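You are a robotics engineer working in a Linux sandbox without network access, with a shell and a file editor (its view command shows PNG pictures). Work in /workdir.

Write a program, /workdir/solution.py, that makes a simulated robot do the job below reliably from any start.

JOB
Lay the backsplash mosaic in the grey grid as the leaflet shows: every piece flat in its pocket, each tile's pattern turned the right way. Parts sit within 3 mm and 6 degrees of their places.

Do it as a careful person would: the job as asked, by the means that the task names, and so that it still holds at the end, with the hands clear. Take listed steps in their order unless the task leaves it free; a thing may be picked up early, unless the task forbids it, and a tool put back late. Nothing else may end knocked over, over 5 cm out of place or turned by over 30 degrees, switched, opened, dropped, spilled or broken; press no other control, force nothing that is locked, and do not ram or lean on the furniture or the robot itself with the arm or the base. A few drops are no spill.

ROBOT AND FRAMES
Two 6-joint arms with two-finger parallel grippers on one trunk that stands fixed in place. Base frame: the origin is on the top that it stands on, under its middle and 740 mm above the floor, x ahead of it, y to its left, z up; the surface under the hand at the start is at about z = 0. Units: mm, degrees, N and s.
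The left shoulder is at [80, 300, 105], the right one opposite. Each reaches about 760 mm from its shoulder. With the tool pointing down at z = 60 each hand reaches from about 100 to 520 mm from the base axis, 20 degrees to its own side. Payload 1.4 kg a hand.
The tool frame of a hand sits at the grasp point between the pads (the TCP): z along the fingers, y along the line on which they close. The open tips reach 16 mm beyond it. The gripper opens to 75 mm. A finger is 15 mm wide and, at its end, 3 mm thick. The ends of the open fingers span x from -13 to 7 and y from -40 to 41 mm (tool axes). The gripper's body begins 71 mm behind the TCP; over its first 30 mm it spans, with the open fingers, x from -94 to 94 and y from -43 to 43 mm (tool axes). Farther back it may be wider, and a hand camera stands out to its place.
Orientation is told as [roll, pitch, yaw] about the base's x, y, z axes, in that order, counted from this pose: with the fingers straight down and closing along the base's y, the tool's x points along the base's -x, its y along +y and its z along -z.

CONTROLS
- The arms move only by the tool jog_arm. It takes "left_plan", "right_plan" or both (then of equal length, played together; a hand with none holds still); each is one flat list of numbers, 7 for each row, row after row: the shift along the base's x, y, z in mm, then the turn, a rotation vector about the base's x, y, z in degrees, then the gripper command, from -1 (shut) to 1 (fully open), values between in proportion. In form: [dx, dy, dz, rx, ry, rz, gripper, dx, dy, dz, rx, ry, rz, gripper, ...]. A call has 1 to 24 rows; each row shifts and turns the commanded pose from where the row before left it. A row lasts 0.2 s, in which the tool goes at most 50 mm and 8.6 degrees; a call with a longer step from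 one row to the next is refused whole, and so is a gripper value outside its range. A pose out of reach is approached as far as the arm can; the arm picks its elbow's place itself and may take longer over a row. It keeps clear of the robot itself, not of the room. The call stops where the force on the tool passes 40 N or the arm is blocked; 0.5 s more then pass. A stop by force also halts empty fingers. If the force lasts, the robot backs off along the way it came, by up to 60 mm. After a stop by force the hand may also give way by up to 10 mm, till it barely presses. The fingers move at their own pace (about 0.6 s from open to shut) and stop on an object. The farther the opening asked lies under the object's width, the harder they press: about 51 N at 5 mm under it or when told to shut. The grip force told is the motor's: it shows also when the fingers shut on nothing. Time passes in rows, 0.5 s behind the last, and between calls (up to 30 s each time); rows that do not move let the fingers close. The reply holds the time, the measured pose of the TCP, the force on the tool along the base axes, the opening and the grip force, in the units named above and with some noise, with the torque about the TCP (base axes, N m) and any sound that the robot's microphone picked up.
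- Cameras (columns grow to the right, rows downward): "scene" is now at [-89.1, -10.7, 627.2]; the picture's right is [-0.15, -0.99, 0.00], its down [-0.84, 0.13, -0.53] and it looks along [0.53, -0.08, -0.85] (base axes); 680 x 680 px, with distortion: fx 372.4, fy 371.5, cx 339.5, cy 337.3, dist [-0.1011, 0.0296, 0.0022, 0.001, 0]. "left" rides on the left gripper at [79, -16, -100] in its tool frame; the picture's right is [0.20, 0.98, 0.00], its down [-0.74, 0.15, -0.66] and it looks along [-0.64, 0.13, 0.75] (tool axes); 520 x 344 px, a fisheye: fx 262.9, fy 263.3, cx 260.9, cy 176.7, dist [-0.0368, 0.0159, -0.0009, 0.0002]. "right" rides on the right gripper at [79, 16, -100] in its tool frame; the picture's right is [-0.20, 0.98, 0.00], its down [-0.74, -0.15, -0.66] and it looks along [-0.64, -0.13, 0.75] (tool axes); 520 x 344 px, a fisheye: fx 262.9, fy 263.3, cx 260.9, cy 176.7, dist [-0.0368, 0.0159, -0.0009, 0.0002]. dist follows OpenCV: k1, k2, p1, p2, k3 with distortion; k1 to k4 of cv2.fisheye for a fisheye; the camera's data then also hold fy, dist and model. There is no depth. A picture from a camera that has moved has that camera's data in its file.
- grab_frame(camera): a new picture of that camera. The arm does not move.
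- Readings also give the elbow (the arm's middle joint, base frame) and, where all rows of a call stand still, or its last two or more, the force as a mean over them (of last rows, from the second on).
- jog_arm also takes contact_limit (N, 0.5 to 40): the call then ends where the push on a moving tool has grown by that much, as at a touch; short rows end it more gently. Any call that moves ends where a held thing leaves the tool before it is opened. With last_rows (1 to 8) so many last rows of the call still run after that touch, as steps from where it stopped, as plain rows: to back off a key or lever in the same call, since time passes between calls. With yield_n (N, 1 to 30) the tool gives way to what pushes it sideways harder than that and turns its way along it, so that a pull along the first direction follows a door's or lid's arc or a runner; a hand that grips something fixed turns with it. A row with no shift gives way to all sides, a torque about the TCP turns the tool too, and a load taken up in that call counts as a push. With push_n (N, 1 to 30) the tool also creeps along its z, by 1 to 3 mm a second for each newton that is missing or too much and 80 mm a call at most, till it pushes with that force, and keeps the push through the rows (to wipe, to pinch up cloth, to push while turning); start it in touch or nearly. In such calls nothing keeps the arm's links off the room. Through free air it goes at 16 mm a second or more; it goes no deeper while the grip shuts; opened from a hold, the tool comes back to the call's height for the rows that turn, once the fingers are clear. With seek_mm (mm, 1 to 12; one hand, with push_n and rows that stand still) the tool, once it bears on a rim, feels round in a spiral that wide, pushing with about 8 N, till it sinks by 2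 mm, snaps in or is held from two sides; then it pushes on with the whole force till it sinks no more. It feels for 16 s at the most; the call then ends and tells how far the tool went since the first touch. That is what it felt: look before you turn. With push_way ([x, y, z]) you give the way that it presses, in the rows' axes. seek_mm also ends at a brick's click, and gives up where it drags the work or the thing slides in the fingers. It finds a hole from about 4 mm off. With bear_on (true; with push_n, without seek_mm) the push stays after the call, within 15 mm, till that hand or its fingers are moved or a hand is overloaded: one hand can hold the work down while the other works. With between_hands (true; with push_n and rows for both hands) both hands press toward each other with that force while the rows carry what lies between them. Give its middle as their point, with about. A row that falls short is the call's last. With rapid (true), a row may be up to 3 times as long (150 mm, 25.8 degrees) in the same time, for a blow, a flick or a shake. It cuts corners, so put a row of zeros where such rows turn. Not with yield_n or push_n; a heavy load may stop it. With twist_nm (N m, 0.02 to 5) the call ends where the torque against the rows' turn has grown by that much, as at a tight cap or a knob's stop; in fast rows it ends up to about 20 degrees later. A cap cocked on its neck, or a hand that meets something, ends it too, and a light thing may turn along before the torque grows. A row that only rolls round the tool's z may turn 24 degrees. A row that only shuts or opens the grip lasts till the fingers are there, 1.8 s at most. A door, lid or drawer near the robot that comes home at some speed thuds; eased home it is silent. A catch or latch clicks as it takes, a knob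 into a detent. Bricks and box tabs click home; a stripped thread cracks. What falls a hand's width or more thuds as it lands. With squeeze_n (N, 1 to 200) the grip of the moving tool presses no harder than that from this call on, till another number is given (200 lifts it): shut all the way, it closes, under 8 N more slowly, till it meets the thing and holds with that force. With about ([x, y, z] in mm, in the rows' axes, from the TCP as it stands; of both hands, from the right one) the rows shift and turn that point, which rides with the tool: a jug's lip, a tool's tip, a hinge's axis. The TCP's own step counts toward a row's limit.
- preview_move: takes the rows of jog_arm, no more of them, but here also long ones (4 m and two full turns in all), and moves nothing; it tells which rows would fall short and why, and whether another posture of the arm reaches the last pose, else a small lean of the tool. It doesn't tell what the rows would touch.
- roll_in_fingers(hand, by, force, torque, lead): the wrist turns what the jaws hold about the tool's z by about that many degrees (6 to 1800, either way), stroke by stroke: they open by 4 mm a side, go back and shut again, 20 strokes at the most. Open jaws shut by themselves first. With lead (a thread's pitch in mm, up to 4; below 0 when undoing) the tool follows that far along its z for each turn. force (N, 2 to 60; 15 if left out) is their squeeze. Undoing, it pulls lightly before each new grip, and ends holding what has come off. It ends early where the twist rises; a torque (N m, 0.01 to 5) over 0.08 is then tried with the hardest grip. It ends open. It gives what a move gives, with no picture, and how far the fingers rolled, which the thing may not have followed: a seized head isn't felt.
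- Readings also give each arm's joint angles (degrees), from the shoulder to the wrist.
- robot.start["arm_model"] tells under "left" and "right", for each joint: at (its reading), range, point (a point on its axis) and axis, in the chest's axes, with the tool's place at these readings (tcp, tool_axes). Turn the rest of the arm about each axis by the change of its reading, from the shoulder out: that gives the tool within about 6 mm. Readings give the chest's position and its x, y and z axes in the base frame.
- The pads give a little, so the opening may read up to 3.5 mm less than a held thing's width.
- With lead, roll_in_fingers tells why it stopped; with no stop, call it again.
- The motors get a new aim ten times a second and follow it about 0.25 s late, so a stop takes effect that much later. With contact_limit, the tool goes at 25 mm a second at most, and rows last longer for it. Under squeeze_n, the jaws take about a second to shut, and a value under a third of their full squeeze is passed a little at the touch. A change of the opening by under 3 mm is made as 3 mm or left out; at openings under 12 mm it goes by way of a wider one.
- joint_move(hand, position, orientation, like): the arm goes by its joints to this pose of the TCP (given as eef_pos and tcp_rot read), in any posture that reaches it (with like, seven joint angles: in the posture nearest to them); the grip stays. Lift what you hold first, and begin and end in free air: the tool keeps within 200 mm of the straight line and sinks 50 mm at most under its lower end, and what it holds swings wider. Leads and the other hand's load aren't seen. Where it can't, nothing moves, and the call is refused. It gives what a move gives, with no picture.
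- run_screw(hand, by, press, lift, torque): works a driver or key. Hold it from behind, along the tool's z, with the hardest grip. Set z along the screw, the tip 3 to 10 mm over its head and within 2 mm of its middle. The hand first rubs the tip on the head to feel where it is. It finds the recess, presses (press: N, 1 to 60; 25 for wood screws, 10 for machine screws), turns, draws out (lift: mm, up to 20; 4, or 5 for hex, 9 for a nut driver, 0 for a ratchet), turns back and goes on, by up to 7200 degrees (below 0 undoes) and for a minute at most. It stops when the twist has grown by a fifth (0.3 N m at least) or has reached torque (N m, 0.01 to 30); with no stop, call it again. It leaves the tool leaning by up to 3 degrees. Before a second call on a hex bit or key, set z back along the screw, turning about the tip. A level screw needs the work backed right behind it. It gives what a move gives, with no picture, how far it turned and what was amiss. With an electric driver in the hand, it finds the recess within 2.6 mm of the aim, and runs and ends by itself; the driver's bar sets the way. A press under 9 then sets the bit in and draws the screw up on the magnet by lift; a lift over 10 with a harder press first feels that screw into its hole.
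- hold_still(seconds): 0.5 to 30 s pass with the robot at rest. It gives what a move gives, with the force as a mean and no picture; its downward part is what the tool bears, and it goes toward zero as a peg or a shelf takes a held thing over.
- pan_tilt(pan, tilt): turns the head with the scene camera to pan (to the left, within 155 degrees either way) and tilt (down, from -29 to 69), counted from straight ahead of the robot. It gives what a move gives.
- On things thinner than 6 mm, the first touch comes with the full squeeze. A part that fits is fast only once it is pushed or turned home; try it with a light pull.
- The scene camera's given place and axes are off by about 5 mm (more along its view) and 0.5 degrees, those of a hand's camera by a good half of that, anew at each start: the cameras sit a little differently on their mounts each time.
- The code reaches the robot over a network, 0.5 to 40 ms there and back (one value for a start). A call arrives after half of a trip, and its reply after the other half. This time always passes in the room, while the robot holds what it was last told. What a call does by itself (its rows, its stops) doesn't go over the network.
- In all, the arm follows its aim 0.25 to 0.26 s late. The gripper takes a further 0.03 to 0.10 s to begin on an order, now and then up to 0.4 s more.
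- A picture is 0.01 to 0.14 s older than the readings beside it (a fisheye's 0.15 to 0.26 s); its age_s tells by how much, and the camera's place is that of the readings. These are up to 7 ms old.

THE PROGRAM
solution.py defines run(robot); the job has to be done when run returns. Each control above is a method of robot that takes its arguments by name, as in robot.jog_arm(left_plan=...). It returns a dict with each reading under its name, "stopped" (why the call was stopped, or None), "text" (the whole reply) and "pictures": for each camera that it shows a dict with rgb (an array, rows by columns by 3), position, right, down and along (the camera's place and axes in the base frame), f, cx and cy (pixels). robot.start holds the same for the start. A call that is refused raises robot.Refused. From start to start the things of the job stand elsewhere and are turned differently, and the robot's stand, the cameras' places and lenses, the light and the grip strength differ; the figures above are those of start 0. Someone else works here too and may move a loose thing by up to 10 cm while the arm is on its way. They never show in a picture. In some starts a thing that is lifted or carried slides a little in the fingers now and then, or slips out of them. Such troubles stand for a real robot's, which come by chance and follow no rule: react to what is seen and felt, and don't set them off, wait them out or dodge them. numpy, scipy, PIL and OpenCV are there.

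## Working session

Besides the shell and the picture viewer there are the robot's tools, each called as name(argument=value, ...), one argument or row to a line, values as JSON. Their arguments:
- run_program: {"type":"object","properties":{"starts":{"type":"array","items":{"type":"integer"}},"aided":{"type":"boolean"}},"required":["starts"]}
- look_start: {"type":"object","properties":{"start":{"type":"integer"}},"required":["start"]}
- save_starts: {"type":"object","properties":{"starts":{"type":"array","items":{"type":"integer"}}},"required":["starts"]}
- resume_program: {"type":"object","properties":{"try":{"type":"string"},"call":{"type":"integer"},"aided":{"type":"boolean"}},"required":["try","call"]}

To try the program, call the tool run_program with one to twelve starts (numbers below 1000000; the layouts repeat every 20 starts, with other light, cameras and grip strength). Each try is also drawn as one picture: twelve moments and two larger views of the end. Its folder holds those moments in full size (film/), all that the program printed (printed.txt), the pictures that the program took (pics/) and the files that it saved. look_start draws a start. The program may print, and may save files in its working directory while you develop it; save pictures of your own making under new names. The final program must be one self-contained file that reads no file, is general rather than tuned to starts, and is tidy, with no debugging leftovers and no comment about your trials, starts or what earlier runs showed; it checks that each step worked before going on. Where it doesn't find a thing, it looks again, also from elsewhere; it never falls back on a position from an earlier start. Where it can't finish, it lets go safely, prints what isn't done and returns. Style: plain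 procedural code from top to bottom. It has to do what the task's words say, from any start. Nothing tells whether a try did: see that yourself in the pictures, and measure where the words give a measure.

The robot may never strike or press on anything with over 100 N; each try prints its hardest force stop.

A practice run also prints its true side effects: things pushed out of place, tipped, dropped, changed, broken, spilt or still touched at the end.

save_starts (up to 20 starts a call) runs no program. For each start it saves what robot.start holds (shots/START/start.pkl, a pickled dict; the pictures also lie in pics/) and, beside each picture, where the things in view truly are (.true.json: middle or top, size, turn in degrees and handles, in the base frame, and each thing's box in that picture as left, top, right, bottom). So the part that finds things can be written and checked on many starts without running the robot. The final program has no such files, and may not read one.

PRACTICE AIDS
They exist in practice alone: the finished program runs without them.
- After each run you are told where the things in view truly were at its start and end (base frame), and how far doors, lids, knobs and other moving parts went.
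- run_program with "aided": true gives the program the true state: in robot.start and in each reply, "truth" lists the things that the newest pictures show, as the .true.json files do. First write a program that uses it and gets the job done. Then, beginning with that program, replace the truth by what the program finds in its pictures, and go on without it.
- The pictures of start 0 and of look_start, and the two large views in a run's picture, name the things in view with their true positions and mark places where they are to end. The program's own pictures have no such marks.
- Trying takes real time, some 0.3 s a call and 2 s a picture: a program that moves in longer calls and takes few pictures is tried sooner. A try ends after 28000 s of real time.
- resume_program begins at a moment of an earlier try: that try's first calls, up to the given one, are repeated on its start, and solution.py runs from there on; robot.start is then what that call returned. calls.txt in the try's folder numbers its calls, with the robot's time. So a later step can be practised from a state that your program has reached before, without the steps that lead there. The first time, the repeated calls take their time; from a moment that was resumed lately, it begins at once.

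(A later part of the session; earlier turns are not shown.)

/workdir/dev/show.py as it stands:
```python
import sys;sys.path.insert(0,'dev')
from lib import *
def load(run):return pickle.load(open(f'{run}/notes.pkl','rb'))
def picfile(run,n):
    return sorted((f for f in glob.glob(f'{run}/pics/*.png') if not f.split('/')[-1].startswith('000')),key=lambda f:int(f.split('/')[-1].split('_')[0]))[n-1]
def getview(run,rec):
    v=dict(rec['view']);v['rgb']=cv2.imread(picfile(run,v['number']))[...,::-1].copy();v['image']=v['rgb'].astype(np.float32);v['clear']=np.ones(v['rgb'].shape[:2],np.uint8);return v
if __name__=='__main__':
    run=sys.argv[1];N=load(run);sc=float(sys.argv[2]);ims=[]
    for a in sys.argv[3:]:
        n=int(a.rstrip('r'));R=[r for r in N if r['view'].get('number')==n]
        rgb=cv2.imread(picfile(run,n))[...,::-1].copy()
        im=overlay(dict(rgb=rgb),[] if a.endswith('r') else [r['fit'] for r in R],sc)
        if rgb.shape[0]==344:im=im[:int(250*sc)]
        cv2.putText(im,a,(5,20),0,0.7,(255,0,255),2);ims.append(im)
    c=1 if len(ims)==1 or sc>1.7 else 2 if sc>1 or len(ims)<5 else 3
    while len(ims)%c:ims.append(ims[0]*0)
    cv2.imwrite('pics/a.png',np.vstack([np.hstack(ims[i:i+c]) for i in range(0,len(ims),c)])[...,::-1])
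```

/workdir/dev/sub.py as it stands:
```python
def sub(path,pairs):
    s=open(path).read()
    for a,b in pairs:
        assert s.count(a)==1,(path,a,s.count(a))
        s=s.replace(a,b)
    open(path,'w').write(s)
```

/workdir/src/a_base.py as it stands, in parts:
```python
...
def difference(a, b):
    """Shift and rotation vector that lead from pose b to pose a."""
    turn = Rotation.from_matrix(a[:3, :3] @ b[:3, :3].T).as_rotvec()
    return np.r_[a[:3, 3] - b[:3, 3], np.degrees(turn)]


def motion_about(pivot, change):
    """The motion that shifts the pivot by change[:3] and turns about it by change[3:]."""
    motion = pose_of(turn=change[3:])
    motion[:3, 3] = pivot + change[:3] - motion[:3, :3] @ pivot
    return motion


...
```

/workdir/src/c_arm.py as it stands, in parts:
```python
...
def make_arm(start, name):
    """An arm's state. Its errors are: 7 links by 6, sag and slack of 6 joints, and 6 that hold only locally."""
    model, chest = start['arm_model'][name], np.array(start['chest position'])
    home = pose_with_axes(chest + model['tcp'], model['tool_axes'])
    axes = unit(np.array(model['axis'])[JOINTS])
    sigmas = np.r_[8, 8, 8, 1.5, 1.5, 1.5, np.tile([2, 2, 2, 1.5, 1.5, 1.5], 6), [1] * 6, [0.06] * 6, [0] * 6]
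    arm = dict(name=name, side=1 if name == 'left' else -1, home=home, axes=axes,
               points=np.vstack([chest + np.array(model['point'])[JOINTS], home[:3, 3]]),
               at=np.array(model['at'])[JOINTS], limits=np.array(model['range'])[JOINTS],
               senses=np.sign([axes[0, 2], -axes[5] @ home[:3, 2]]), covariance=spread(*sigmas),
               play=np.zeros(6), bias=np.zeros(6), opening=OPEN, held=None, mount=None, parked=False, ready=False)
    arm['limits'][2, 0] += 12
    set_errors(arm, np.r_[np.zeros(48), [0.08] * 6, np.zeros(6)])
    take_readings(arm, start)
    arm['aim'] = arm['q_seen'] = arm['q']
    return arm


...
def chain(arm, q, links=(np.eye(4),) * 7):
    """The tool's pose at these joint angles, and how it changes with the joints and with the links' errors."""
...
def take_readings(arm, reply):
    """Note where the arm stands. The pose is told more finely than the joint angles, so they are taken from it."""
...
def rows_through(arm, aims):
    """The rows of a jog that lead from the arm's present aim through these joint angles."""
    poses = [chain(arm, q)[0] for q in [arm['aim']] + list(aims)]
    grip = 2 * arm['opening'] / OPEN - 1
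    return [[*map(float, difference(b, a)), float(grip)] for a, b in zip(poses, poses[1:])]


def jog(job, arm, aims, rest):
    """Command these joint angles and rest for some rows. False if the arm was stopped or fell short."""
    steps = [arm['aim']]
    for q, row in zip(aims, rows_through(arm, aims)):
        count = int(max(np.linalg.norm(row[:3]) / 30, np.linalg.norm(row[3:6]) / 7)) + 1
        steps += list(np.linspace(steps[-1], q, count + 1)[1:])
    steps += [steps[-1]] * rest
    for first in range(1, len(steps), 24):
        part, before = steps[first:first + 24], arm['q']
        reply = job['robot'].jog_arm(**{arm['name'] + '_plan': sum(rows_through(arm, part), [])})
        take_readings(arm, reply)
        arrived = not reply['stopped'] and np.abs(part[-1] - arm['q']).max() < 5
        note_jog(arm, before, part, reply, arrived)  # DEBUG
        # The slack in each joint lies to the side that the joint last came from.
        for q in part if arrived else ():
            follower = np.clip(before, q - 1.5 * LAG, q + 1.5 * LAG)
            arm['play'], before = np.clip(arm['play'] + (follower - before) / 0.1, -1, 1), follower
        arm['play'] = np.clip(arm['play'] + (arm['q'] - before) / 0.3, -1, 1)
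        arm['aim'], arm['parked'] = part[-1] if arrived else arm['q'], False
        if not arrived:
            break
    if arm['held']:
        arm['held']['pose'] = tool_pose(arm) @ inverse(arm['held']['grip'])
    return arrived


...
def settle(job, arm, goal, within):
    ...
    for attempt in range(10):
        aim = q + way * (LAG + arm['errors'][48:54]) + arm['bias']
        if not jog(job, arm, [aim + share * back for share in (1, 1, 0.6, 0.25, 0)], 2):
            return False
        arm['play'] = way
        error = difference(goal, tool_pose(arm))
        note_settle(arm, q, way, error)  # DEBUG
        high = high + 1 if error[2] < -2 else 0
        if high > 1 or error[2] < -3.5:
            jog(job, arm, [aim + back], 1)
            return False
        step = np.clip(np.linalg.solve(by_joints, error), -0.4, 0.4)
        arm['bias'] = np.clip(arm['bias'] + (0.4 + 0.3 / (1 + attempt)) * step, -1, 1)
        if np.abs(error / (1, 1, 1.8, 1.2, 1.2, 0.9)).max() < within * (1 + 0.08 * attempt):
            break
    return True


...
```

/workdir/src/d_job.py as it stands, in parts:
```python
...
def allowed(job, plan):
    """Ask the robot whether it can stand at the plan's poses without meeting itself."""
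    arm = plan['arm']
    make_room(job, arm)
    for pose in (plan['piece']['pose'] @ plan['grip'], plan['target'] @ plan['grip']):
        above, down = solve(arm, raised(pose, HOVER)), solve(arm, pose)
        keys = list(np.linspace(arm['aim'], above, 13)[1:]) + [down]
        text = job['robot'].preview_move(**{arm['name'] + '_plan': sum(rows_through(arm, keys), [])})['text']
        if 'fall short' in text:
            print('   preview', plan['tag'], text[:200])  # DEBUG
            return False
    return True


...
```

View /workdir/start0/pics/000_scene.png

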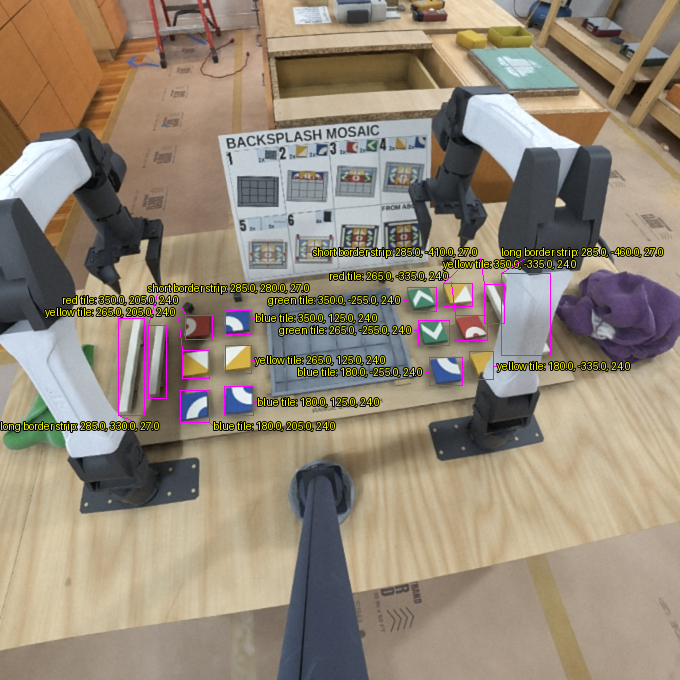

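```bash
cd /workdir && ls runs | tail -20 && ls dev && cat dev/cases.py dev/lib.py dev/v3.py && grep -v "settle\|  #[0-9]\|preview\|survey" runs/009_start21/log.txt | cut -c1-170 | sed -n 1,70p
```

```text
002_start1
003_start0
004_start1
005_start0
005_start13
005_start9
006_start0
007_start0
008_start0
008_start2
009_start20
009_start21
009_start22
009_start23
009_start24
009_start30
010_start0
an1.py
an10.py
an11.py
an12.py
an13.py
an14.py
an15.py
an16.py
an17.py
an18.py
an19.py
an2.py
an3.py
an4.py
an5.py
an6.py
an7.py
an8.py
an9.py
ba.pkl
ba.py
build.py
cases.py
crop.py
debug_head.py
fing.py
kin.py
kin0.py
lib.py
poses0.pkl
r1.py
r2.py
r3.py
r4.py
r5.py
r6.py
r7.py
r8.py
r9.py
sheet.py
show.py
sub.py
t1.py
t10.py
t2.py
t3.py
t4.py
t5.py
t6.py
t7.py
t8.py
t9.py
v1.py
v2.py
v3.py
vis.py
vis0.py
# cases from recorded runs: (run, picture number, stage, kind, view, things, index of piece, arm)
import sys;sys.path.insert(0,'dev')
from show import *
import re
def cases(run,want):
    N=load(run);byn={}
    for r in N:byn.setdefault(r['view'].get('number'),[]).append(r)
    n=0;done=set();head='';k=0
    for l in open(run+'/log.txt'):
        if 'piece at' in l and not l.startswith('NO'):head=l.strip();k=0
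        m=re.match(r'\s+#(\d+) grid',l)
        if m:n=int(m[1]);continue
        m=re.match(r'\s+(locate|close|hand|SEAT)',l)
        if not m or n in done:continue
        done.add(n);stage=m[1];kind=head.split()[0]
        if stage=='hand':k+=1
        R=[r for r in byn[n] if r['tag']==kind];G=[r for r in byn[n] if r['tag']=='grid']
        if not R or not want(stage,kind):continue
        v=getview(run,R[0]);arm=G[-1]['arm'];mask_hand(v,arm['mount'],arm['gap'])
        things=[dict(t) for t in R[0]['things']];tool=v['pose']@inverse(arm['mount'])
        i=min((i for i,t in enumerate(things) if t['kind']==kind and not t['pocket']),key=lambda i:np.linalg.norm(things[i]['pose'][:3,3]-tool[:3,3]))
        yield dict(run=run,n=n,stage=stage,kind=kind,view=v,things=things,i=i,tool=tool,arm=arm,head=head,k=k,line=l.strip(),located=bool(G[-1]['fit'] and G[-1]['fit']['share']>0.8))
def fit(c,pose,cov,reaches,views=None):
    th=[dict(t,pose=pose) if i==c['i'] else t for i,t in enumerate(c['things'])]
    f=align_things(views or [c['view']],th,[c['i']],pose[:3,3],cov,reaches)
    return (f['motion']@pose,f['share'],f) if f else (pose,0,None)
RUNS=sorted(glob.glob('runs/009_*'))
def tile_image(c,f,sc,half,centre=None,text='',view=None):
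    v=view or c['view'];rgb=(255*(v['image']/255)**0.75).astype(np.uint8)
    if f and 'view' in f['edges']:
        m=f['edges']['view']==v['number'];f=dict(edges={k:a[m] for k,a in f['edges'].items()})
    im=overlay(dict(rgb=rgb),[f],sc)
    u,w=project(v,centre if centre is not None else apply(c['things'][c['i']]['pose'],(0,0,-6)))
    u=int(np.clip(u,half[0],520-half[0]));w=int(np.clip(w,half[1],344-half[1]))
    im=im[int((w-half[1])*sc):,int((u-half[0])*sc):][:int(2*half[1]*sc),:int(2*half[0]*sc)].copy()
    cv2.putText(im,f"{c['run'][-2:]}:{c['n']} {text}",(3,14),0,0.45,(255,0,255),1);return im
def sheet(ims,cols):
    h=min(i.shape[0] for i in ims);w=min(i.shape[1] for i in ims);ims=[i[:h,:w] for i in ims]
    while len(ims)%cols:ims.append(ims[0]*0)
    cv2.imwrite('pics/a.png',np.vstack([np.hstack(ims[i:i+cols]) for i in range(0,len(ims),cols)])[...,::-1])
import glob,pickle,time,sys
def note(*a,**k):pass
note_jog=note_settle=begin_notes=note;OFFSETS=[];SKIP=lambda i:False
_src=''.join(open(f).read() for f in sorted(glob.glob('/workdir/src/[a-y]_*.py')))
exec(compile(_src,'/tmp/all.py','exec'));open('/tmp/all.py','w').write(_src)
np.set_printoptions(precision=2,suppress=True,linewidth=170)
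def overlay(view,fits,sc=2):
    im=cv2.resize(view['rgb'],None,fx=sc,fy=sc,interpolation=cv2.INTER_CUBIC)
    for f in fits:
        if not f:continue
        e=f['edges']
        for uv,n,o,r,st in zip(e['pixels'],e['normal'],e['offset'],e['rest'],e['strength']):
            q=(uv+n*(o-r)+0.5)*sc-0.5
            cv2.circle(im,tuple(np.round(q*16).astype(int).tolist()),14,(0,255,0) if abs(r)<0.5 and st>0 else (255,255,0) if abs(r)<1 and st>0 else (255,0,0),-1,cv2.LINE_AA,4)
    return im
import sys;sys.path.insert(0,'dev')
from cases import *
np.set_printoptions(precision=1,suppress=True,linewidth=200)
group=sys.argv[1];kinds=dict(tile=TILES,strip=STRIPS,cube=('corner',))[group];D=[];ims=[]
for run in RUNS:
    out=''
    for c in cases(run,lambda s,k:s=='hand' and k in kinds):
        tool=c['tool']
        if c['k']==1:was=inverse(tool)@c['things'][c['i']]['pose'];out+='\n'
        if c['k']>4 or not c['located']:continue
        axes=np.kron(np.eye(2),tool[:3,:3])
        q,share,f=fit(c,tool@was,axes@spread(1.5,0.3,0.6,0.5,1,0.3)@axes.T,(6,4,2,2))
        d=difference(inverse(tool)@q,was);D.append(np.r_[d,share,f['count'] if f else 0])
        if share<0.7 or np.abs(d/(2,0.6,1,1,1.5,0.6)).max()>1:
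            out+=f" {c['n']}:k{c['k']} {share:.2f} {d}";ims.append(tile_image(c,f,3,(43,50),centre=apply(tool,TIP),text=f"k{c['k']} {share:.2f}"))
    print(run,'\n'.join(l for l in out.split('\n') if l)[:900])
D=np.array(D);np.set_printoptions(precision=2);print(len(D),'mean',D.mean(0),'sd',D.std(0),'\np5',np.percentile(D,5,0),'p95',np.percentile(D,95,0))
if ims:sheet(ims[:18],6)
grid [ 291.81 -165.21   16.  ] -0.1743904261600033 leaflet 0.7078651685393258 [187.85 -16.47 -15.99]
calibrated left [0] 6 [ 3.68 -2.58 -5.81  0.09 -0.05 -0.08]
calibrated right [0] 6 [ 0.58  2.15  0.92 -0.22  0.06  0.08]
blue piece at (52, 78) ('right', 0, 180, 0, 1.2) [187.  25.] t 125.6 # 16
   locate blue 0.91 0.99 [ 1.08 -0.72  1.54 -0.08 -0.1  -2.77] 30.5 (np.float64(0.99), np.float64(29.9))
   close 0.98 [-0.65 -0.14  0.74 -0.   -0.03 -0.03] [187.12  24.68  30.69] 0.1
   hand 1 0.9 [ 0.52  0.25  0.24  0.02 -0.01  0.03] gap 46.7
   hand 1 0.96 [ 0.47  0.27  0.34 -0.04  0.06  0.01] gap 46.7
   hand 1 1.0 [ 0.42  0.25  0.43 -0.13  0.02  0.  ] gap 46.7
   servo True True [-0.02  0.89] [0.17 1.05] [3.91 4.01 4.18 4.28] 5
   hand 1 1.0 [ 0.44  0.23  0.39 -0.12  0.06  0.05] gap 46.7
   servo True True [0.28 0.1 ] [0.28 0.1 ] [4.7  4.78 4.75 4.83] 5
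   SEAT True 0.84 [-0.37  0.07  0.58 -0.25  0.29 -0.38] flat 0.94 [-0.04 -0.05 -0.35] 0.14
yellow piece at (52, 26) ('right', 7, 270, 0, 4.3) [271. 105.] t 161.5 # 23
   locate yellow 0.87 0.95 [ 2.16  0.45  0.74 -0.72 -0.45  1.28] 29.7 (np.float64(0.95), np.float64(29.2))
   close 0.95 [ 0.7  -0.49  0.53  0.   -0.25 -0.16] [273.3  104.66  29.76] 0.3
   hand 1 0.93 [ 0.48 -0.16 -0.07 -0.11  0.65  0.12] gap 46.7
   hand 1 0.94 [ 0.49 -0.14 -0.13 -0.2   0.73  0.09] gap 46.7
   hand 1 0.9 [ 0.66 -0.21 -0.35  0.11  1.17  0.14] gap 46.7
   servo True True [0.11 0.27] [0.17 0.34] [4.96 5.5  4.64 5.18] 5
   SEAT True 0.93 [ 0.08 -0.21  0.41 -0.73  0.99  0.39] flat 0.95 [ 0.05 -0.03  0.18] 0.09
yellow piece at (52, -26) ('right', 0, 0, 0, 1.4) [271.  25.] t 196.3 # 29
   locate yellow 0.96 1.0 [ 1.54  0.56 -0.04  0.01 -0.29 -1.37] 29.0 (np.float64(1.0), np.float64(29.1))
   close 1.0 [-0.08 -0.06 -0.07  0.1  -0.3  -0.01] [272.04  25.2   28.99] 0.4
   hand 1 0.99 [ 0.6  -0.04 -0.54  0.12 -0.46  0.02] gap 46.9
   hand 1 0.99 [ 0.61  0.01 -0.5   0.   -0.27 -0.07] gap 46.9
   hand 1 1.0 [ 0.59 -0.05 -0.57  0.04 -0.34 -0.07] gap 46.9
   servo True True [-0.54 -0.06] [0.7  0.21] [5.11 5.27 5.11 5.27] 5
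   SEAT True 0.96 [-0.25  0.25 -0.4   0.3  -0.19  0.17] flat 0.96 [-0.28  0.03  0.26] 0.28
blue piece at (52, -78) ('right', -7, 0, 0, 2.9) [357.  25.] t 229.9 # 35
   locate blue 0.92 1.0 [ 0.77 -1.04  1.21 -1.   -0.11 -2.67] 30.2 (np.float64(1.0), np.float64(29.4))
   close 0.9 [ 0.74 -0.06  0.3  -0.42 -0.17  0.04] [358.24  24.04  29.73] 0.6
   hand 1 0.88 [-0.36  0.14 -0.1  -0.1  -0.23  0.24] gap 46.7
   hand 1 0.9 [-0.07  0.32 -0.27 -0.04 -0.48  0.58] gap 46.7
   hand 1 0.84 [-0.03  0.24 -0.35 -0.41 -0.11  0.44] gap 46.7
   servo True True [-0.57 -0.37] [0.68 0.49] [4.66 4.98 4.11 4.42] 5
   SEAT True 0.97 [ 0.34 -0.44 -0.16 -0.05 -0.19 -0.12] flat 0.96 [ 0.33 -0.57 -0.05] 0.42
green piece at (0, 78) ('right', 0, 0, 0, 1.3) [ 355. -355.] t 258.9 # 41
   locate green 0.9 1.0 [ 1.36  0.3   1.44  0.43 -0.3   2.67] 30.4 (np.float64(0.99), np.float64(29.6))
   close 1.0 [-0.02  0.62  0.47  0.26 -0.17  0.1 ] [ 356.22 -354.79   30.1 ] 0.3
   hand 1 0.96 [-0.04  0.06  0.04  0.01 -0.04 -0.33] gap 46.7
   hand 1 0.98 [ 0.02  0.08 -0.02  0.06 -0.01 -0.34] gap 46.7
   hand 1 0.99 [ 0.04  0.1   0.01 -0.16  0.03 -0.5 ] gap 46.7
   servo True True [ 0.26 -0.36] [0.41 0.5 ] [5.08 5.23 5.13 5.28] 5
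   SEAT False 0.97 [ 0.06 -2.04  2.81 -3.67 -0.14  1.39] flat 0.76 [ 1.49 -2.19  3.14] 2.53
   rubbed [-1.09 -2.47  2.77 -0.41  0.2   0.08] [2.6, -0.1, 13.9]
   SEAT False 0.99 [-0.13 -1.87  2.53 -3.38 -0.29  1.66] flat 0.77 [ 1.11 -2.06  3.3 ] 2.49
   rubbed [-1.44 -1.97  3.03 -0.12  0.61  0.23] [0.9, 1.1, 13.1]
   SEAT False 0.98 [-0.3  -1.61  2.33 -3.22 -0.33  1.82] flat 0.77 [ 0.86 -1.73  3.35] 2.27
   rubbed [-1.61 -0.62  0.34 -0.03  0.61  0.04] [0.3, -0.7, 5.2]
   SEAT False 0.88 [-2.08  1.18  4.39 -1.35  2.64 -0.41] flat 0.76 [0.39 0.56 0.32] 0.5
   FAILED
green piece at (0, 78) ('left', -7, 0, 0, 4.9) [290. -86.] t 331.1 # 50
   locate green 0.74 0.98 [ 1.89 -0.78 -3.33  1.52 -2.52  0.64] 27.1 (np.float64(0.98), np.float64(26.4))
   close 0.97 [-0.23 -0.19  0.28  0.23 -0.11  0.22] [291.98 -86.91  26.7 ] 0.3
   hand 1 0.94 [-1.4   0.02 -0.49 -0.77 -0.31  0.21] gap 46.9
   hand 1 0.98 [-1.44  0.03 -0.43 -0.69 -0.38  0.24] gap 46.9
   hand 1 0.96 [-1.39 -0.05 -0.47 -0.8  -0.71  0.28] gap 46.9
   servo True True [-0.14 -0.61] [0.15 0.63] [6.2  6.19 6.54 6.53] 5
   SEAT True 0.82 [-1.35 -1.1   2.44 -1.35  0.12  0.53] flat 0.75 [ 0.29 -0.65  1.6 ] 0.95
red piece at (0, 26) ('right', 0, 270, 0, 2.9) [ 271. -435.] t 378.8 # 56
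   locate red 0.9 0.99 [-0.32  0.72  1.28 -0.21  0.99  2.7 ] 30.3 (np.float64(1.0), np.float64(29.5))
   close 1.0 [-0.29  0.13  0.53 -0.16  0.58 -0.11] [ 270.75 -434.59   30.04] 0.7
   hand 1 0.82 [0.31 0.18 0.17 0.16 0.66 0.25] gap 46.7
   hand 1 0.86 [ 0.47  0.27 -0.01 -0.11  0.61  0.06] gap 46.7
   hand 1 1.0 [ 0.75  0.15 -0.24 -0.08  0.75  0.31] gap 46.7
   servo True True [ 0.21 -0.09] [0.26 0.14] [5.3  5.38 5.18 5.26] 5.6
   SEAT False 0.77 [-0.61 -1.26  2.26 -2.16  1.49  1.46] flat 0.9 [ 0.21  0.01 -0.02] 0.15
   rubbed [-0.92 -1.61  0.4  -0.24  0.35 -0.24] [-1.1, -0.4, 5.9]
   SEAT False 0.79 [-0.57 -1.51  2.48 -2.08  1.82  1.53] flat 0.91 [ 0.21 -0.11  0.05] 0.17
```

```bash
cd /workdir && cp -r src src_v3 && cat > /tmp/e1.py <<'EOF'
import sys;sys.path.insert(0,'dev')
from sub import sub
sub('src/c_arm.py',[
("""    arm['aim'] = arm['q_seen'] = arm['q']
    return arm
""","""    arm['aim'], arm['q_seen'], arm['command'] = arm['q'], arm['q'], chain(arm, arm['q'])[0]
    return arm
"""),
('''    """The rows of a jog that lead from the arm's present aim through these joint angles."""
    poses = [chain(arm, q)[0] for q in [arm['aim']] + list(aims)]
    grip = 2 * arm['opening'] / OPEN - 1
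    return [[*map(float, difference(b, a)), float(grip)] for a, b in zip(poses, poses[1:])]
''','''    """The plan of a jog through these joint angles, and the pose that it leaves commanded.

    The robot rounds each row, so the rows are rounded here and the rest is carried over.
    """
    command, rows = arm['command'], []
    for q in aims:
        row = difference(chain(arm, q)[0], command).round(1)
        command = motion_about(command[:3, 3], row) @ command
        rows += [*map(float, row), float(2 * arm['opening'] / OPEN - 1)]
    return {arm['name'] + '_plan': rows}, command
'''),
("""    for q, row in zip(aims, rows_through(arm, aims)):
        count = int(max(np.linalg.norm(row[:3]) / 30, np.linalg.norm(row[3:6]) / 7)) + 1
""","""    for q in aims:
        row = difference(chain(arm, q)[0], chain(arm, steps[-1])[0])
        count = int(max(np.linalg.norm(row[:3]) / 30, np.linalg.norm(row[3:]) / 7)) + 1
"""),
("""        reply = job['robot'].jog_arm(**{arm['name'] + '_plan': sum(rows_through(arm, part), [])})
        take_readings(arm, reply)
        arrived = not reply['stopped'] and np.abs(part[-1] - arm['q']).max() < 5
""","""        plan, command = rows_through(arm, part)
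        reply = job['robot'].jog_arm(**plan)
        take_readings(arm, reply)
        arrived = not (reply['stopped'] or 'out of reach' in reply['text'] or np.abs(part[-1] - arm['q']).max() > 5)
"""),
("""        arm['aim'], arm['parked'] = part[-1] if arrived else arm['q'], False
""","""        arm['aim'], arm['command'] = (part[-1], command) if arrived else (arm['q'], chain(arm, arm['q'])[0])
        arm['parked'] = False
"""),
("""        if high > 1 or error[2] < -3.5:
""","""        if high > 1 or error[2] < -3.5 or np.linalg.norm(error[:2]) > 4:
"""),
("""        arm['bias'] = np.clip(arm['bias'] + (0.4 + 0.3 / (1 + attempt)) * step, -1, 1)
""","""        arm['bias'] = np.clip(arm['bias'] + (0.5 if attempt else 0.4) * step, -1, 1)
"""),
])
sub('src/d_job.py',[
("""        text = job['robot'].preview_move(**{arm['name'] + '_plan': sum(rows_through(arm, keys), [])})['text']
""","""        text = job['robot'].preview_move(**rows_through(arm, keys)[0])['text']
"""),
])
EOF
python3 /tmp/e1.py; cat dev/an16.py dev/show.py dev/t6.py; grep -h "STOP\|NO PLAN" runs/009_*/log.txt | cut -c1-200; ls runs/009_start30; cat runs/009_start30/printed.txt | head -30
```

```text
import sys,glob,pickle,numpy as np
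np.set_printoptions(precision=2,suppress=True,linewidth=200)
first=[];counts=[];lasts=[];later=[]
for f in sorted(glob.glob(sys.argv[1])):
    J=pickle.load(open(f+'/jogs.pkl','rb'));seq=[]
    for j in J+[{}]:
        if 'error' in j and (not seq or np.allclose(j['goal'],seq[-1]['goal'])): seq.append(j);continue
        if seq:
            if np.abs(seq[-1]['error'][:3]).max()<1.5:
                first.append(seq[0]['error']);counts.append(len(seq));lasts.append(seq[-1]['error']);later+=[s['error'] for s in seq[1:]]
        seq=[j] if 'error' in j else []
first,lasts,later=map(np.array,(first,lasts,later))
print(len(first),'attempt histogram',np.bincount(counts))
for n,a in(('first',first),('later',later),('last',lasts)):
    print(n,'rms',np.sqrt((a**2).mean(0)),'p95',np.percentile(np.abs(a),95,axis=0),'max',np.abs(a).max(0))
import sys;sys.path.insert(0,'dev')
from lib import *
def load(run):return pickle.load(open(f'{run}/notes.pkl','rb'))
def picfile(run,n):
    return sorted((f for f in glob.glob(f'{run}/pics/*.png') if not f.split('/')[-1].startswith('000')),key=lambda f:int(f.split('/')[-1].split('_')[0]))[n-1]
def getview(run,rec):
    v=dict(rec['view']);v['rgb']=cv2.imread(picfile(run,v['number']))[...,::-1].copy();v['image']=v['rgb'].astype(np.float32);v['clear']=np.ones(v['rgb'].shape[:2],np.uint8);return v
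if __name__=='__main__':
    run=sys.argv[1];N=load(run);sc=float(sys.argv[2]);ims=[]
    for a in sys.argv[3:]:
        n=int(a.rstrip('r'));R=[r for r in N if r['view'].get('number')==n]
        rgb=cv2.imread(picfile(run,n))[...,::-1].copy()
        im=overlay(dict(rgb=rgb),[] if a.endswith('r') else [r['fit'] for r in R],sc)
        if rgb.shape[0]==344:im=im[:int(250*sc)]
        cv2.putText(im,a,(5,20),0,0.7,(255,0,255),2);ims.append(im)
    c=1 if len(ims)==1 or sc>1.7 else 2 if sc>1 or len(ims)<5 else 3
    while len(ims)%c:ims.append(ims[0]*0)
    cv2.imwrite('pics/a.png',np.vstack([np.hstack(ims[i:i+c]) for i in range(0,len(ims),c)])[...,::-1])
import sys;sys.path.insert(0,'dev')
import lib
from lib import *
import builtins
def setup(s,quiet=True):
    st=pickle.load(open(f'shots/{s}/start.pkl','rb'))
    job=dict(arms=[make_arm(st,n) for n in('left','right')],things=[],doubts=[])
    def hv(job):
        view=view_of(st['pictures']['scene'])
        if job['things']:
            fit = align_things(view, job['things'], landmarks(job), view['pose'][:3, 3],spread(6, 6, 6, 0.6, 0.6, 0.6), (8, 5, 3, 2));view['pose'] = inverse(fit['motion']) @ view['pose']
        yield view
    lib.head_views=hv
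    if quiet:lib.print=lambda *a:0
    assert find_grid(job);grid=job['things'][0]['pose']
    job['pockets']=[dict(kind=kind,name=f'{kind} piece at ({x}, {y})',piece=None,pose=grid@level_pose((x,y,SIZE[kind][2]),yaw)) for step in STEPS for kind,x,y,yaw in step]
    collect(job,next(hv(job)))
    for a in job['arms']:a['ready']=True
    return job
if __name__=='__main__':
  for s in map(int,sys.argv[1:]):
    t=time.time();job=setup(s);t1=time.time();out=[];G=job['things'][0]['pose']
    for p in job['pockets']:
        if not loose(job,p['kind']):out.append('none');continue
        pl=plans_for(job,p)
        if not pl:out.append('NOPLAN '+p['kind']+str([apply(inverse(G),x['pose'][:3,3])[:2].round() for x in loose(job,p['kind'])]));continue
        pl=pl[0];out.append('%s%d:%.0f'%(pl['tag'][0][0],pl['tag'][1],pl['tag'][4]));pc=pl['piece'];pc['pose']=pl['target'];pc['pocket']=p;p['piece']=pc
    print(s,round(t1-t),round(time.time()-t1),' '.join(out))
   STOP stopped in row 4 (left hand): the force on the tool passed its limit at 45 N (the readings are from after the stop); the commanded pose is now the measured one [ 1.85  2.26 -2.17  3.12  1.07 -
   STOP None [ 0.47  4.1  -6.9   5.44  2.38  1.13] [377.2   47.87  47.36] 15.0 [-1.1, 1.5, -0.9]
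   STOP None [  2.19  10.47 -16.55  10.6    3.22   3.18] [383.11  40.18  48.25] 15.2 [-19.0, 21.8, 7.1]
   STOP None [ 0.06  2.31 -1.51  5.23  1.39  1.86] [471.56 208.9   24.76] 15.2 [9.3, -3.7, 22.2]
   STOP stopped in row 1 (left hand): the force on the tool passed its limit at 40 N (the readings are from after the stop); the commanded pose is now the measured one [ 0.01  0.32  0.18  0.12 -0.35  
   STOP stopped in row 6 (right hand): the force on the tool passed its limit at 46 N (the readings are from after the stop); the commanded pose is now the measured one [ 1.43  0.28  1.66 -4.   -1.91 
   STOP None [-0.2  -1.34  1.94  7.89  1.14 -1.5 ] [435.47 -57.26  51.87] 15.0 [-1.6, 0.8, -0.6]
   STOP None [  3.03  -4.02   6.44 -10.85  -1.71   3.12] [462.15 404.27  97.47] 75.0 [-0.2, -0.3, -0.6]
NO PLAN long piece at (88, 0)
NO PLAN long piece at (-88, 0)
NO PLAN long piece at (-88, 0)
NO PLAN long piece at (-88, 0)
   STOP None [ 1.12  5.51 -5.45  4.64  2.28  2.49] [382.89 -49.03  61.64] 14.8 [-2.6, 2.5, 15.4]
   STOP None [ 0.34 -0.57  2.39 -5.09 -2.13  1.12] [378.05 -60.7   61.3 ] 14.8 [-0.1, 5.2, 24.8]
   STOP None [ 0.12 -5.77  6.35 -2.89  3.32 -1.97] [430.57  15.19  54.22] 15.0 [-1.0, 0.2, -0.5]
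   STOP stopped in row 7 (right hand): the held thing left the tool; the commanded pose is now the measured one [-16.82 -16.43  25.05  -5.28  -8.39 -79.85] [356.13   6.7   69.09] 0.0 [0.2, -0.5, -0.1]
NO PLAN yellow piece at (-52, -26)
   STOP stopped in row 12 (right hand): the held thing left the tool; the commanded pose is now the measured one [-15.34  -7.88  13.35  -1.58  -3.61  36.5 ] [294.78  53.36  69.32] 0.0 [-0.5, -0.3, 0.2
NO PLAN blue piece at (-52, -78)
NO PLAN blue piece at (-52, -78)
NO PLAN blue piece at (-52, -78)
NO PLAN short piece at (0, -114)
NO PLAN short piece at (0, -114)
   STOP None [-0.72  3.09 -5.07  3.02 -0.5  -0.92] [ 455.5  -230.25   48.57] 15.0 [3.8, 0.5, 3.9]
   STOP None [-0.41  3.91 -6.84  3.89 -0.21 -0.88] [ 470.56 -231.57   46.9 ] 15.0 [-3.0, 0.0, -1.1]
NO PLAN blue piece at (-52, -78)
NO PLAN blue piece at (-52, -78)
NO PLAN blue piece at (-52, -78)
NO PLAN blue piece at (-52, -78)
   STOP stopped in row 1 (left hand): the held thing left the tool; the commanded pose is now the measured one [ 48.51  73.99 -93.86  26.05 -20.52 -37.02] [319.43 282.9   76.06] 0.0 [-0.1, 0.7, -0.9]
NO PLAN long piece at (-88, 0)
   STOP stopped in row 6 (right hand): the held thing left the tool; the commanded pose is now the measured one [70.59 -7.53  6.71 14.41 40.58 91.27] [ 451.9  -283.83   69.26] 0.0 [1.6, -1.0, 0.9]
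NO PLAN corner piece at (-88, -114)
NO PLAN corner piece at (-88, -114)
NO PLAN corner piece at (-88, -114)
NO PLAN corner piece at (-88, -114)
NO PLAN red piece at (0, -26)
NO PLAN red piece at (0, -26)
NO PLAN red piece at (0, -26)
NO PLAN red piece at (0, -26)
NO PLAN red piece at (0, -26)
   STOP stopped in row 3 (left hand): the force on the tool passed its limit at 46 N (the readings are from after the stop); the commanded pose is now the measured one [  9.55  -8.69  38.47 -13.31  13
   STOP None [ 1.21  9.09 -9.71  8.2   4.05  4.16] [389.81 -42.56  62.68] 15.0 [1.6, 7.9, 20.2]
   STOP None [ 1.13  8.55 -8.96  7.53  3.62  3.86] [389.99 -42.8   63.26] 15.0 [0.2, 6.1, 21.5]
   STOP None [ 1.03  8.5  -9.9   6.81  1.97  3.92] [388.85 -49.56  62.66] 15.0 [0.2, 4.6, 21.1]
   STOP None [ 0.09  2.15 -7.5   7.48  1.95 -0.1 ] [ 429.54 -192.79   43.62] 15.0 [3.4, 0.1, -1.0]
   STOP None [ 1.06  8.7  -6.71  5.84  2.9   2.73] [204.78 -48.61  56.37] 14.8 [0.1, -0.3, 5.2]
   STOP None [ 1.29  8.47 -6.54  5.76  2.97  2.81] [206.32 -49.11  55.88] 14.8 [0.1, 1.7, 5.8]
   STOP None [ 1.13  8.4  -6.56  5.75  2.71  2.78] [205.98 -48.98  55.78] 14.8 [-0.1, 4.6, 9.2]
   STOP None [ 0.92  8.29 -6.51  5.66  2.58  2.7 ] [205.4  -48.82  55.69] 14.8 [0.7, 4.1, 10.9]
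   STOP None [  1.76  19.44 -17.44  17.61   4.85   6.09] [205.38 -48.91  55.46] 14.8 [0.5, 6.3, 12.2]
   STOP stopped in row 6 (right hand): the force on the tool passed its limit at 46 N (the readings are from after the stop); the commanded pose is now the measured one [-30.57  31.71 -49.77  -1.89  3
NO PLAN corner piece at (-88, -114)
   STOP None [ -0.08  -1.83 -10.08  -1.57   0.11  -0.92] [218.65 -23.34  43.08] 22.2 [0.7, -0.9, -0.1]
   STOP stopped in row 13 (right hand): the arm was blocked (hand on something outside); the commanded pose is now the measured one [-62.28 -16.33  10.99  -1.3   19.5    0.03] [312.56 -58.42  66.4 ] 7
   STOP None [ 1.52  4.85 -5.84  2.43  3.38  3.12] [ -28.38 -572.72  164.42] 75.0 [-0.8, -0.5, 0.1]
   STOP stopped in row 1 (left hand): the held thing left the tool; the commanded pose is now the measured one [ 12.66  15.26 -25.12   7.04  22.55 103.26] [400.94  83.69  67.95] 0.0 [1.4, 0.1, -1.0]
   STOP stopped in row 1 (right hand): the held thing left the tool; the commanded pose is now the measured one [ 43.37  15.95 -23.7    8.55  -0.97  43.42] [ 404.16 -373.51   66.52] 0.0 [-2.5, 0.8, -0
   STOP stopped in row 2 (right hand): the held thing left the tool; the commanded pose is now the measured one [ 32.02  -2.16   3.1   -0.92  -0.33 -67.71] [ 401.38 -368.34   69.08] 0.0 [0.8, -0.7, 0.
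NO PLAN yellow piece at (-52, -26)
   STOP stopped in row 5 (right hand): the held thing left the tool; the commanded pose is now the measured one [ 59.99  17.08 -25.4    9.82   6.8   61.17] [ 383.47 -410.95   72.6 ] 0.0 [-1.6, 1.5, 0.
NO PLAN short piece at (0, -114)
NO PLAN short piece at (0, -114)
NO PLAN short piece at (0, -114)
NO PLAN short piece at (0, -114)
NO PLAN short piece at (0, -114)
NO PLAN long piece at (88, 0)
NO PLAN long piece at (88, 0)
NO PLAN long piece at (88, 0)
   STOP None [ 0.45  0.01  0.64  6.42 -4.62  1.08] [405.7   10.09  52.78] 14.8 [9.4, -1.4, 1.7]
   STOP stopped in row 15 (right hand): the force on the tool passed its limit at 44 N (the readings are from after the stop); the commanded pose is now the measured one [-19.61  10.76  -9.35   7.86  
   STOP None [-19.19  11.83 -24.4    0.23 -13.49  47.16] [ 436.01 -232.71   65.53] 15.1 [-1.8, -1.6, -0.7]
NO PLAN corner piece at (88, -114)
   STOP None [ -1.04   9.59 -11.01   8.92  -2.78  -3.14] [244.    10.01  52.48] 14.8 [2.0, 1.1, 5.7]
   STOP None [ -2.53  21.79 -25.24  23.01  -7.94  -9.83] [243.17  10.93  52.04] 14.8 [4.6, 0.1, 8.2]
   STOP None [ -2.59  21.64 -25.    22.84  -7.81  -9.5 ] [242.72  10.64  52.12] 14.8 [2.0, 0.1, 6.4]
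   STOP None [ -2.43  21.65 -25.33  22.9   -7.37  -9.59] [242.15  10.98  51.94] 14.8 [3.3, -1.1, 8.2]
   STOP None [ 0.09  1.67 -2.48  5.24  0.38  0.9 ] [ 249.02 -207.29   61.62] 14.8 [-0.2, 2.8, 12.1]
   STOP stopped in row 5 (left hand): the force on the tool passed its limit at 42 N (the readings are from after the stop); the commanded pose is now the measured one [ 1.01  3.58  0.76 -6.06  0.04  
   STOP None [ -1.05  -0.04  -0.72   0.61  11.51 -10.04] [498.58  49.17  57.57] 14.8 [-16.3, -6.4, 15.9]
   STOP None [ 1.24 -0.93 -0.17  0.84 -9.45  8.55] [513.21  90.64  72.67] 21.6 [0.2, -0.7, -0.9]
calls.txt
film
film.png
jogs.pkl
log.txt
notes.pkl
pics
printed.txt
solution.py
real 3888 cpu 400 empty [10, 12, 13, 14, 16, 17, 18, 19]
```

```bash
cd /workdir && for r in runs/009_*; do echo $r; grep -v "settle\|  #[0-9]\|preview" $r/log.txt | grep -B4 -A3 "left the tool" | cut -c1-150; done; cat runs/010_start0/printed.txt | cut -c1-700 | head -30
```

```text
runs/009_start20
runs/009_start21
runs/009_start22
   SEAT True 0.96 [ 0.63  0.08  0.18 -0.53  1.13  0.36] flat 0.95 [0.58 0.2  0.08] 0.44
yellow piece at (52, -26) ('right', -7, 0, 0, 3.1) [320.  74.] t 224.2 # 26
   locate yellow 0.96 1.0 [ 0.27  0.13 -0.28  0.2  -0.08 -0.97] 28.7 (np.float64(1.0), np.float64(28.9))
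   close 0.99 [ 0.02  0.43  0.93 -0.09 -0.07 -0.15] [320.17  74.61  29.78] 0.1
   STOP stopped in row 7 (right hand): the held thing left the tool; the commanded pose is now the measured one [-16.82 -16.43  25.05  -5.28  -8.39 -7
   FAILED
   FALLEN [357.79   7.24  57.62] 0.0
   locate yellow 0.87 0.99 [-16.12  28.31   3.38  -1.83  -0.84 -13.39] 29.4 (np.float64(0.99), np.float64(29.2))
--
   FAILED
blue piece at (-52, -78) ('right', 7, 0, 0, 6.8) [236. 154.] t 790.0 # 105
   locate blue 0.9 0.92 [-0.88  0.99  1.07 -0.03 -0.36  2.93] 30.1 (np.float64(0.93), np.float64(29.4))
   close 0.93 [ 0.28 -0.59  0.62  0.07 -0.4  -0.22] [235.08 154.12  30.02] 0.4
   STOP stopped in row 12 (right hand): the held thing left the tool; the commanded pose is now the measured one [-15.34  -7.88  13.35  -1.58  -3.61  
   FAILED
   FALLEN [295.48  52.88  56.59] 0.0
   locate blue 0.86 1.0 [-12.39  31.17   2.31   0.01  -0.23  16.15] 28.3 (np.float64(1.0), np.float64(28.8))
runs/009_start23
   FAILED
long piece at (88, 0) ('left', -30, 0, 180, 24.7) [274. 286.] t 1242.9 # 177
   locate long 0.78 1.0 [ 7.09 -2.25 -1.41 -0.04 -0.33 -0.09] 31.4 (np.float64(0.97), np.float64(33.6))
   close 0.92 [ 2.04  0.97 -0.4  -0.2  -1.41 -0.16] [278.92 283.95  33.18] 1.3
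   STOP stopped in row 1 (left hand): the held thing left the tool; the commanded pose is now the measured one [ 48.51  73.99 -93.86  26.05 -20.52 -37
   FAILED
   FALLEN [280.55 283.09  65.23] 0.0
   locate long 0.74 0.99 [19.67  3.74 -0.2   0.01  0.03  1.68] 30.8 (np.float64(0.99), np.float64(33.5))
--
   FAILED
corner piece at (-88, 114) ('right', -30, 90, -90, 20.7) [ 462. -364.] t 2018.7 # 280
   locate corner 0.75 0.85 [-0.17  0.59  0.24  0.5  -0.13  8.95] 21.3 (np.float64(0.81), np.float64(19.0))
   close 0.59 [ 1.3  -2.65  0.13  0.05  0.04 -0.27] [ 466.03 -365.09   19.17] 0.1
   STOP stopped in row 6 (right hand): the held thing left the tool; the commanded pose is now the measured one [70.59 -7.53  6.71 14.41 40.58 91.27] 
   FAILED
   FALLEN [ 458.78 -279.99   61.08] 0.0
   locate corner 0.49 0.59 [-22.41 -51.16  -3.37  -4.74   7.86  38.22] 31.6 None
runs/009_start24
runs/009_start30
calibrated right [0] 6 [-1.3  -0.71  1.67 -0.03  0.1  -0.01]
blue piece at (52, 78) ('left', -14, 180, 0, 6.1) [401.  83.] t 119.2 # 14
   locate blue 0.86 1.0 [ 0.61 -1.86  0.27 -0.12  0.63 -2.57] 29.3 (np.float64(0.98), np.float64(29.1))
   close 0.93 [-0.16  0.28  0.24 -0.2   0.23 -0.13] [401.75  81.35  29.34] 0.4
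   STOP stopped in row 1 (left hand): the held thing left the tool; the commanded pose is now the measured one [ 12.66  15.26 -25.12   7.04  22.55 103
   FAILED
   FALLEN [401.33  79.84  55.25] 0.0
   locate blue 0.8 1.0 [ 3.51  2.88  2.4  -0.29  0.55 -6.53] 28.4 (np.float64(0.99), np.float64(28.9))
--
   SEAT True 0.84 [-0.05  0.26  0.24 -0.41  0.31  0.18] flat 0.86 [-0.01 -0.03  0.28] 0.1
yellow piece at (52, 26) ('right', 0, 270, 0, 1.8) [ 398. -375.] t 203.5 # 24
   locate yellow 0.93 0.99 [ 1.91 -4.19  0.37 -0.24  0.49 -0.55] 29.4 (np.float64(0.99), np.float64(29.1))
   close 0.98 [-0.27 -1.19 -0.76 -0.07  0.48 -0.26] [ 399.19 -380.16   28.33] 0.5
   STOP stopped in row 1 (right hand): the held thing left the tool; the commanded pose is now the measured one [ 43.37  15.95 -23.7    8.55  -0.97  4
   FAILED
   FALLEN [ 403.92 -374.26   55.64] 0.0
   locate yellow 0.91 0.99 [-2.46 -3.65  2.63 -0.05  0.9  -2.36] 28.6 (np.float64(0.99), np.float64(28.7))
--
   SEAT True 0.98 [ 0.27 -0.56 -0.16 -0.11 -0.05  0.07] flat 0.97 [ 0.16 -0.6   0.11] 0.46
yellow piece at (-52, -26) ('right', 0, 90, 0, 2.8) [ 401. -378.] t 723.2 # 93
   locate yellow 0.94 0.98 [-0.03 -0.06  0.04  0.57  0.02 -0.2 ] 28.8 (np.float64(0.99), np.float64(28.7))
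   close 0.98 [-0.88 -0.31 -0.8   0.01 -0.11  0.21] [ 400.49 -378.35   27.86] 0.2
   STOP stopped in row 2 (right hand): the held thing left the tool; the commanded pose is now the measured one [ 32.02  -2.16   3.1   -0.92  -0.33 -6
   FAILED
   FALLEN [ 401.43 -369.41   56.81] 0.0
   locate yellow 0.92 1.0 [-1.33 -7.65  2.25  0.45  0.27 -4.11] 28.2 (np.float64(1.0), np.float64(28.5))
--
   FAILED
short piece at (0, 114) ('right', -7, 0, 0, 3.2) [ 330. -457.] t 1118.8 # 158
   locate short 0.79 1.0 [-9.34 -0.4   1.12 -0.01 -0.17 -0.77] 37.7 (np.float64(1.0), np.float64(34.2))
   close 0.98 [ 1.44 -1.11  1.18 -0.09 -0.06  0.25] [ 325.42 -458.71   35.4 ] 0.1
   STOP stopped in row 5 (right hand): the held thing left the tool; the commanded pose is now the measured one [ 59.99  17.08 -25.4    9.82   6.8   6
   FAILED
   FALLEN [ 363.2  -412.01   62.87] 0.0
   locate short 0.8 0.94 [-10.26  -7.3   -9.6    0.57  -0.37   1.07] 21.4 (np.float64(0.91), np.float64(26.1))
up [403.6, 295.7, 155.1] [-0.6, -1.7, 0.5] None | ['left hand out of reach, approached as far as the arm can: row 3 (row 3: joint 4 at its end (1 is at the shoulder); short by 21.0 mm and 0.0 degrees)']
rot: exact 0.64, rounded to 0.1 -3.2 [402.4, 296.2, 154.6] [-0.5, -1.5, 0.9] None | []
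out [402.1, 378.1, 152.9] [-0.1, -2.1, 2.1] None | ['left hand out of reach, approached as far as the arm can: row 3 (row 3: joint 4 at its end (1 is at the shoulder); short by 11.0 mm and 0.0 degrees)']
beyond reach [377.9, 468.1, 150.8] [0.4, -2.1, 2.0] None | ['left hand out of reach, approached as far as the arm can: row 3 (row 3: joint 4 at its end (1 is at the shoulder); short by 31.0 mm and 0.0 degrees)']
back [423.4, 285.3, 150.1] [-0.6, -2.9, 0.3] None | ['left hand out of reach, approached as far as the arm can: row 5 (row 5: joint 4 at its end (1 is at the shoulder); short by 21.0 mm and 0.0 degrees)']
into the body [97.9, 165.0, 149.6] [-0.6, -1.4, 0.6] None | []
back [419.3, 288.2, 150.0] [0.2, -2.5, 1.9] None | []
```

```bash
cd /workdir && for r in runs/009_*; do echo $r; grep -v "settle\|  #[0-9]\|preview" $r/log.txt | awk '/piece at/{h=$0;n=0} /^   hand/{n++; if(n==1 && h !~ /corner/){gsub(/[][]/," ");if(($4>1.8||$4<-1.8)||($6>1.5||$6<-1.5)||($8>2.5||$8<-2.5)||$3<0.6)print substr(h,1,60) " |" $0}}' | cut -c1-170; done; grep -h "gap" runs/009_*/log.txt | grep "^   hand" | awk '{print $NF}' | sort -n | uniq -c | tr '\n' ' '
```

```text
runs/009_start20
long piece at (-88, 0) ('right', 0, 0, 0, 1.8) [ 297. -456.] |   hand 3 0.86  -2.78 -0.9   6.61  0.18 -2.72 -0.91  gap 15.2
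runs/009_start21
short piece at (0, 114) ('left', -7, 0, 0, 3.6) [290. 180.]  |   hand 3 0.85   1.88  0.63  3.22  0.21 -3.53  0.64  gap 15.0
long piece at (-88, 0) ('left', -22, 0, 180, 16.3) [293. 228 |   hand 1 0.93  -0.33 -0.51 -0.18 -0.51  2.88 -0.02  gap 15.0
runs/009_start22
short piece at (0, -114) ('right', 0, 0, 0, 1.7) [ 338. -455 |   hand 3 0.93  -1.43 -0.45  2.82  0.06 -1.89 -0.8   gap 15.0
short piece at (0, -114) ('right', 0, 0, 0, 1.7) [ 343. -460 |   hand 10 0.36  -9.34 -0.14 -4.36  0.05  8.03  0.28  gap 15.0
long piece at (88, 0) ('right', 0, 0, 0, 3.2) [ 340. -513.]  |   hand 4 1.0  -0.68  1.26 -5.75 -0.21  4.15  0.16  gap 15.2
runs/009_start23
long piece at (88, 0) ('right', 0, 0, 0, 2.2) [ 280. -504.]  |   hand 3 0.87  -3.33 -1.4   5.53  0.14 -1.29 -0.85  gap 15.2
long piece at (88, 0) ('left', -30, 0, 180, 24.4) [295. 286. |   hand 2 0.97  -6.37  0.5  -2.   -0.92  2.41 -0.53  gap 15.4
long piece at (88, 0) ('left', -30, 0, 180, 24.2) [302. 290. |   hand 1 0.99  -3.03 -0.26 -1.52 -0.4   1.23  0.08  gap 15.2
runs/009_start24
red piece at (0, -26) ('right', -14, 90, 0, 12.9) [355. 108. |   hand 2 0.91  -2.88  0.08 -1.5  -0.32 -0.91 -0.1   gap 46.7
long piece at (88, 0) ('right', 0, 0, 0, 1.9) [ 264. -558.]  |   hand 3 0.86  -0.38 -1.13  5.74  0.23 -1.7  -0.43  gap 15.2
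long piece at (-88, 0) ('left', -22, 0, 180, 18.4) [288. 231 |   hand 2 0.87  -7.31 -1.03 -1.03 -0.18  3.66  0.04  gap 15.2
runs/009_start30
long piece at (88, 0) ('right', -7, 0, 0, 3.6) [ 332. -499.] |   hand 3 0.9  -2.92 -0.94  8.69 -0.35 -3.65 -0.69  gap 15.1
      4 14.0       9 14.6      14 14.7     149 14.8     146 15.0      87 15.1      57 15.2       3 15.3      10 15.4       9 17.7       9 18.1      46 46.7      56 46.8     110 46.9      76 47.0      21 47.1 
```

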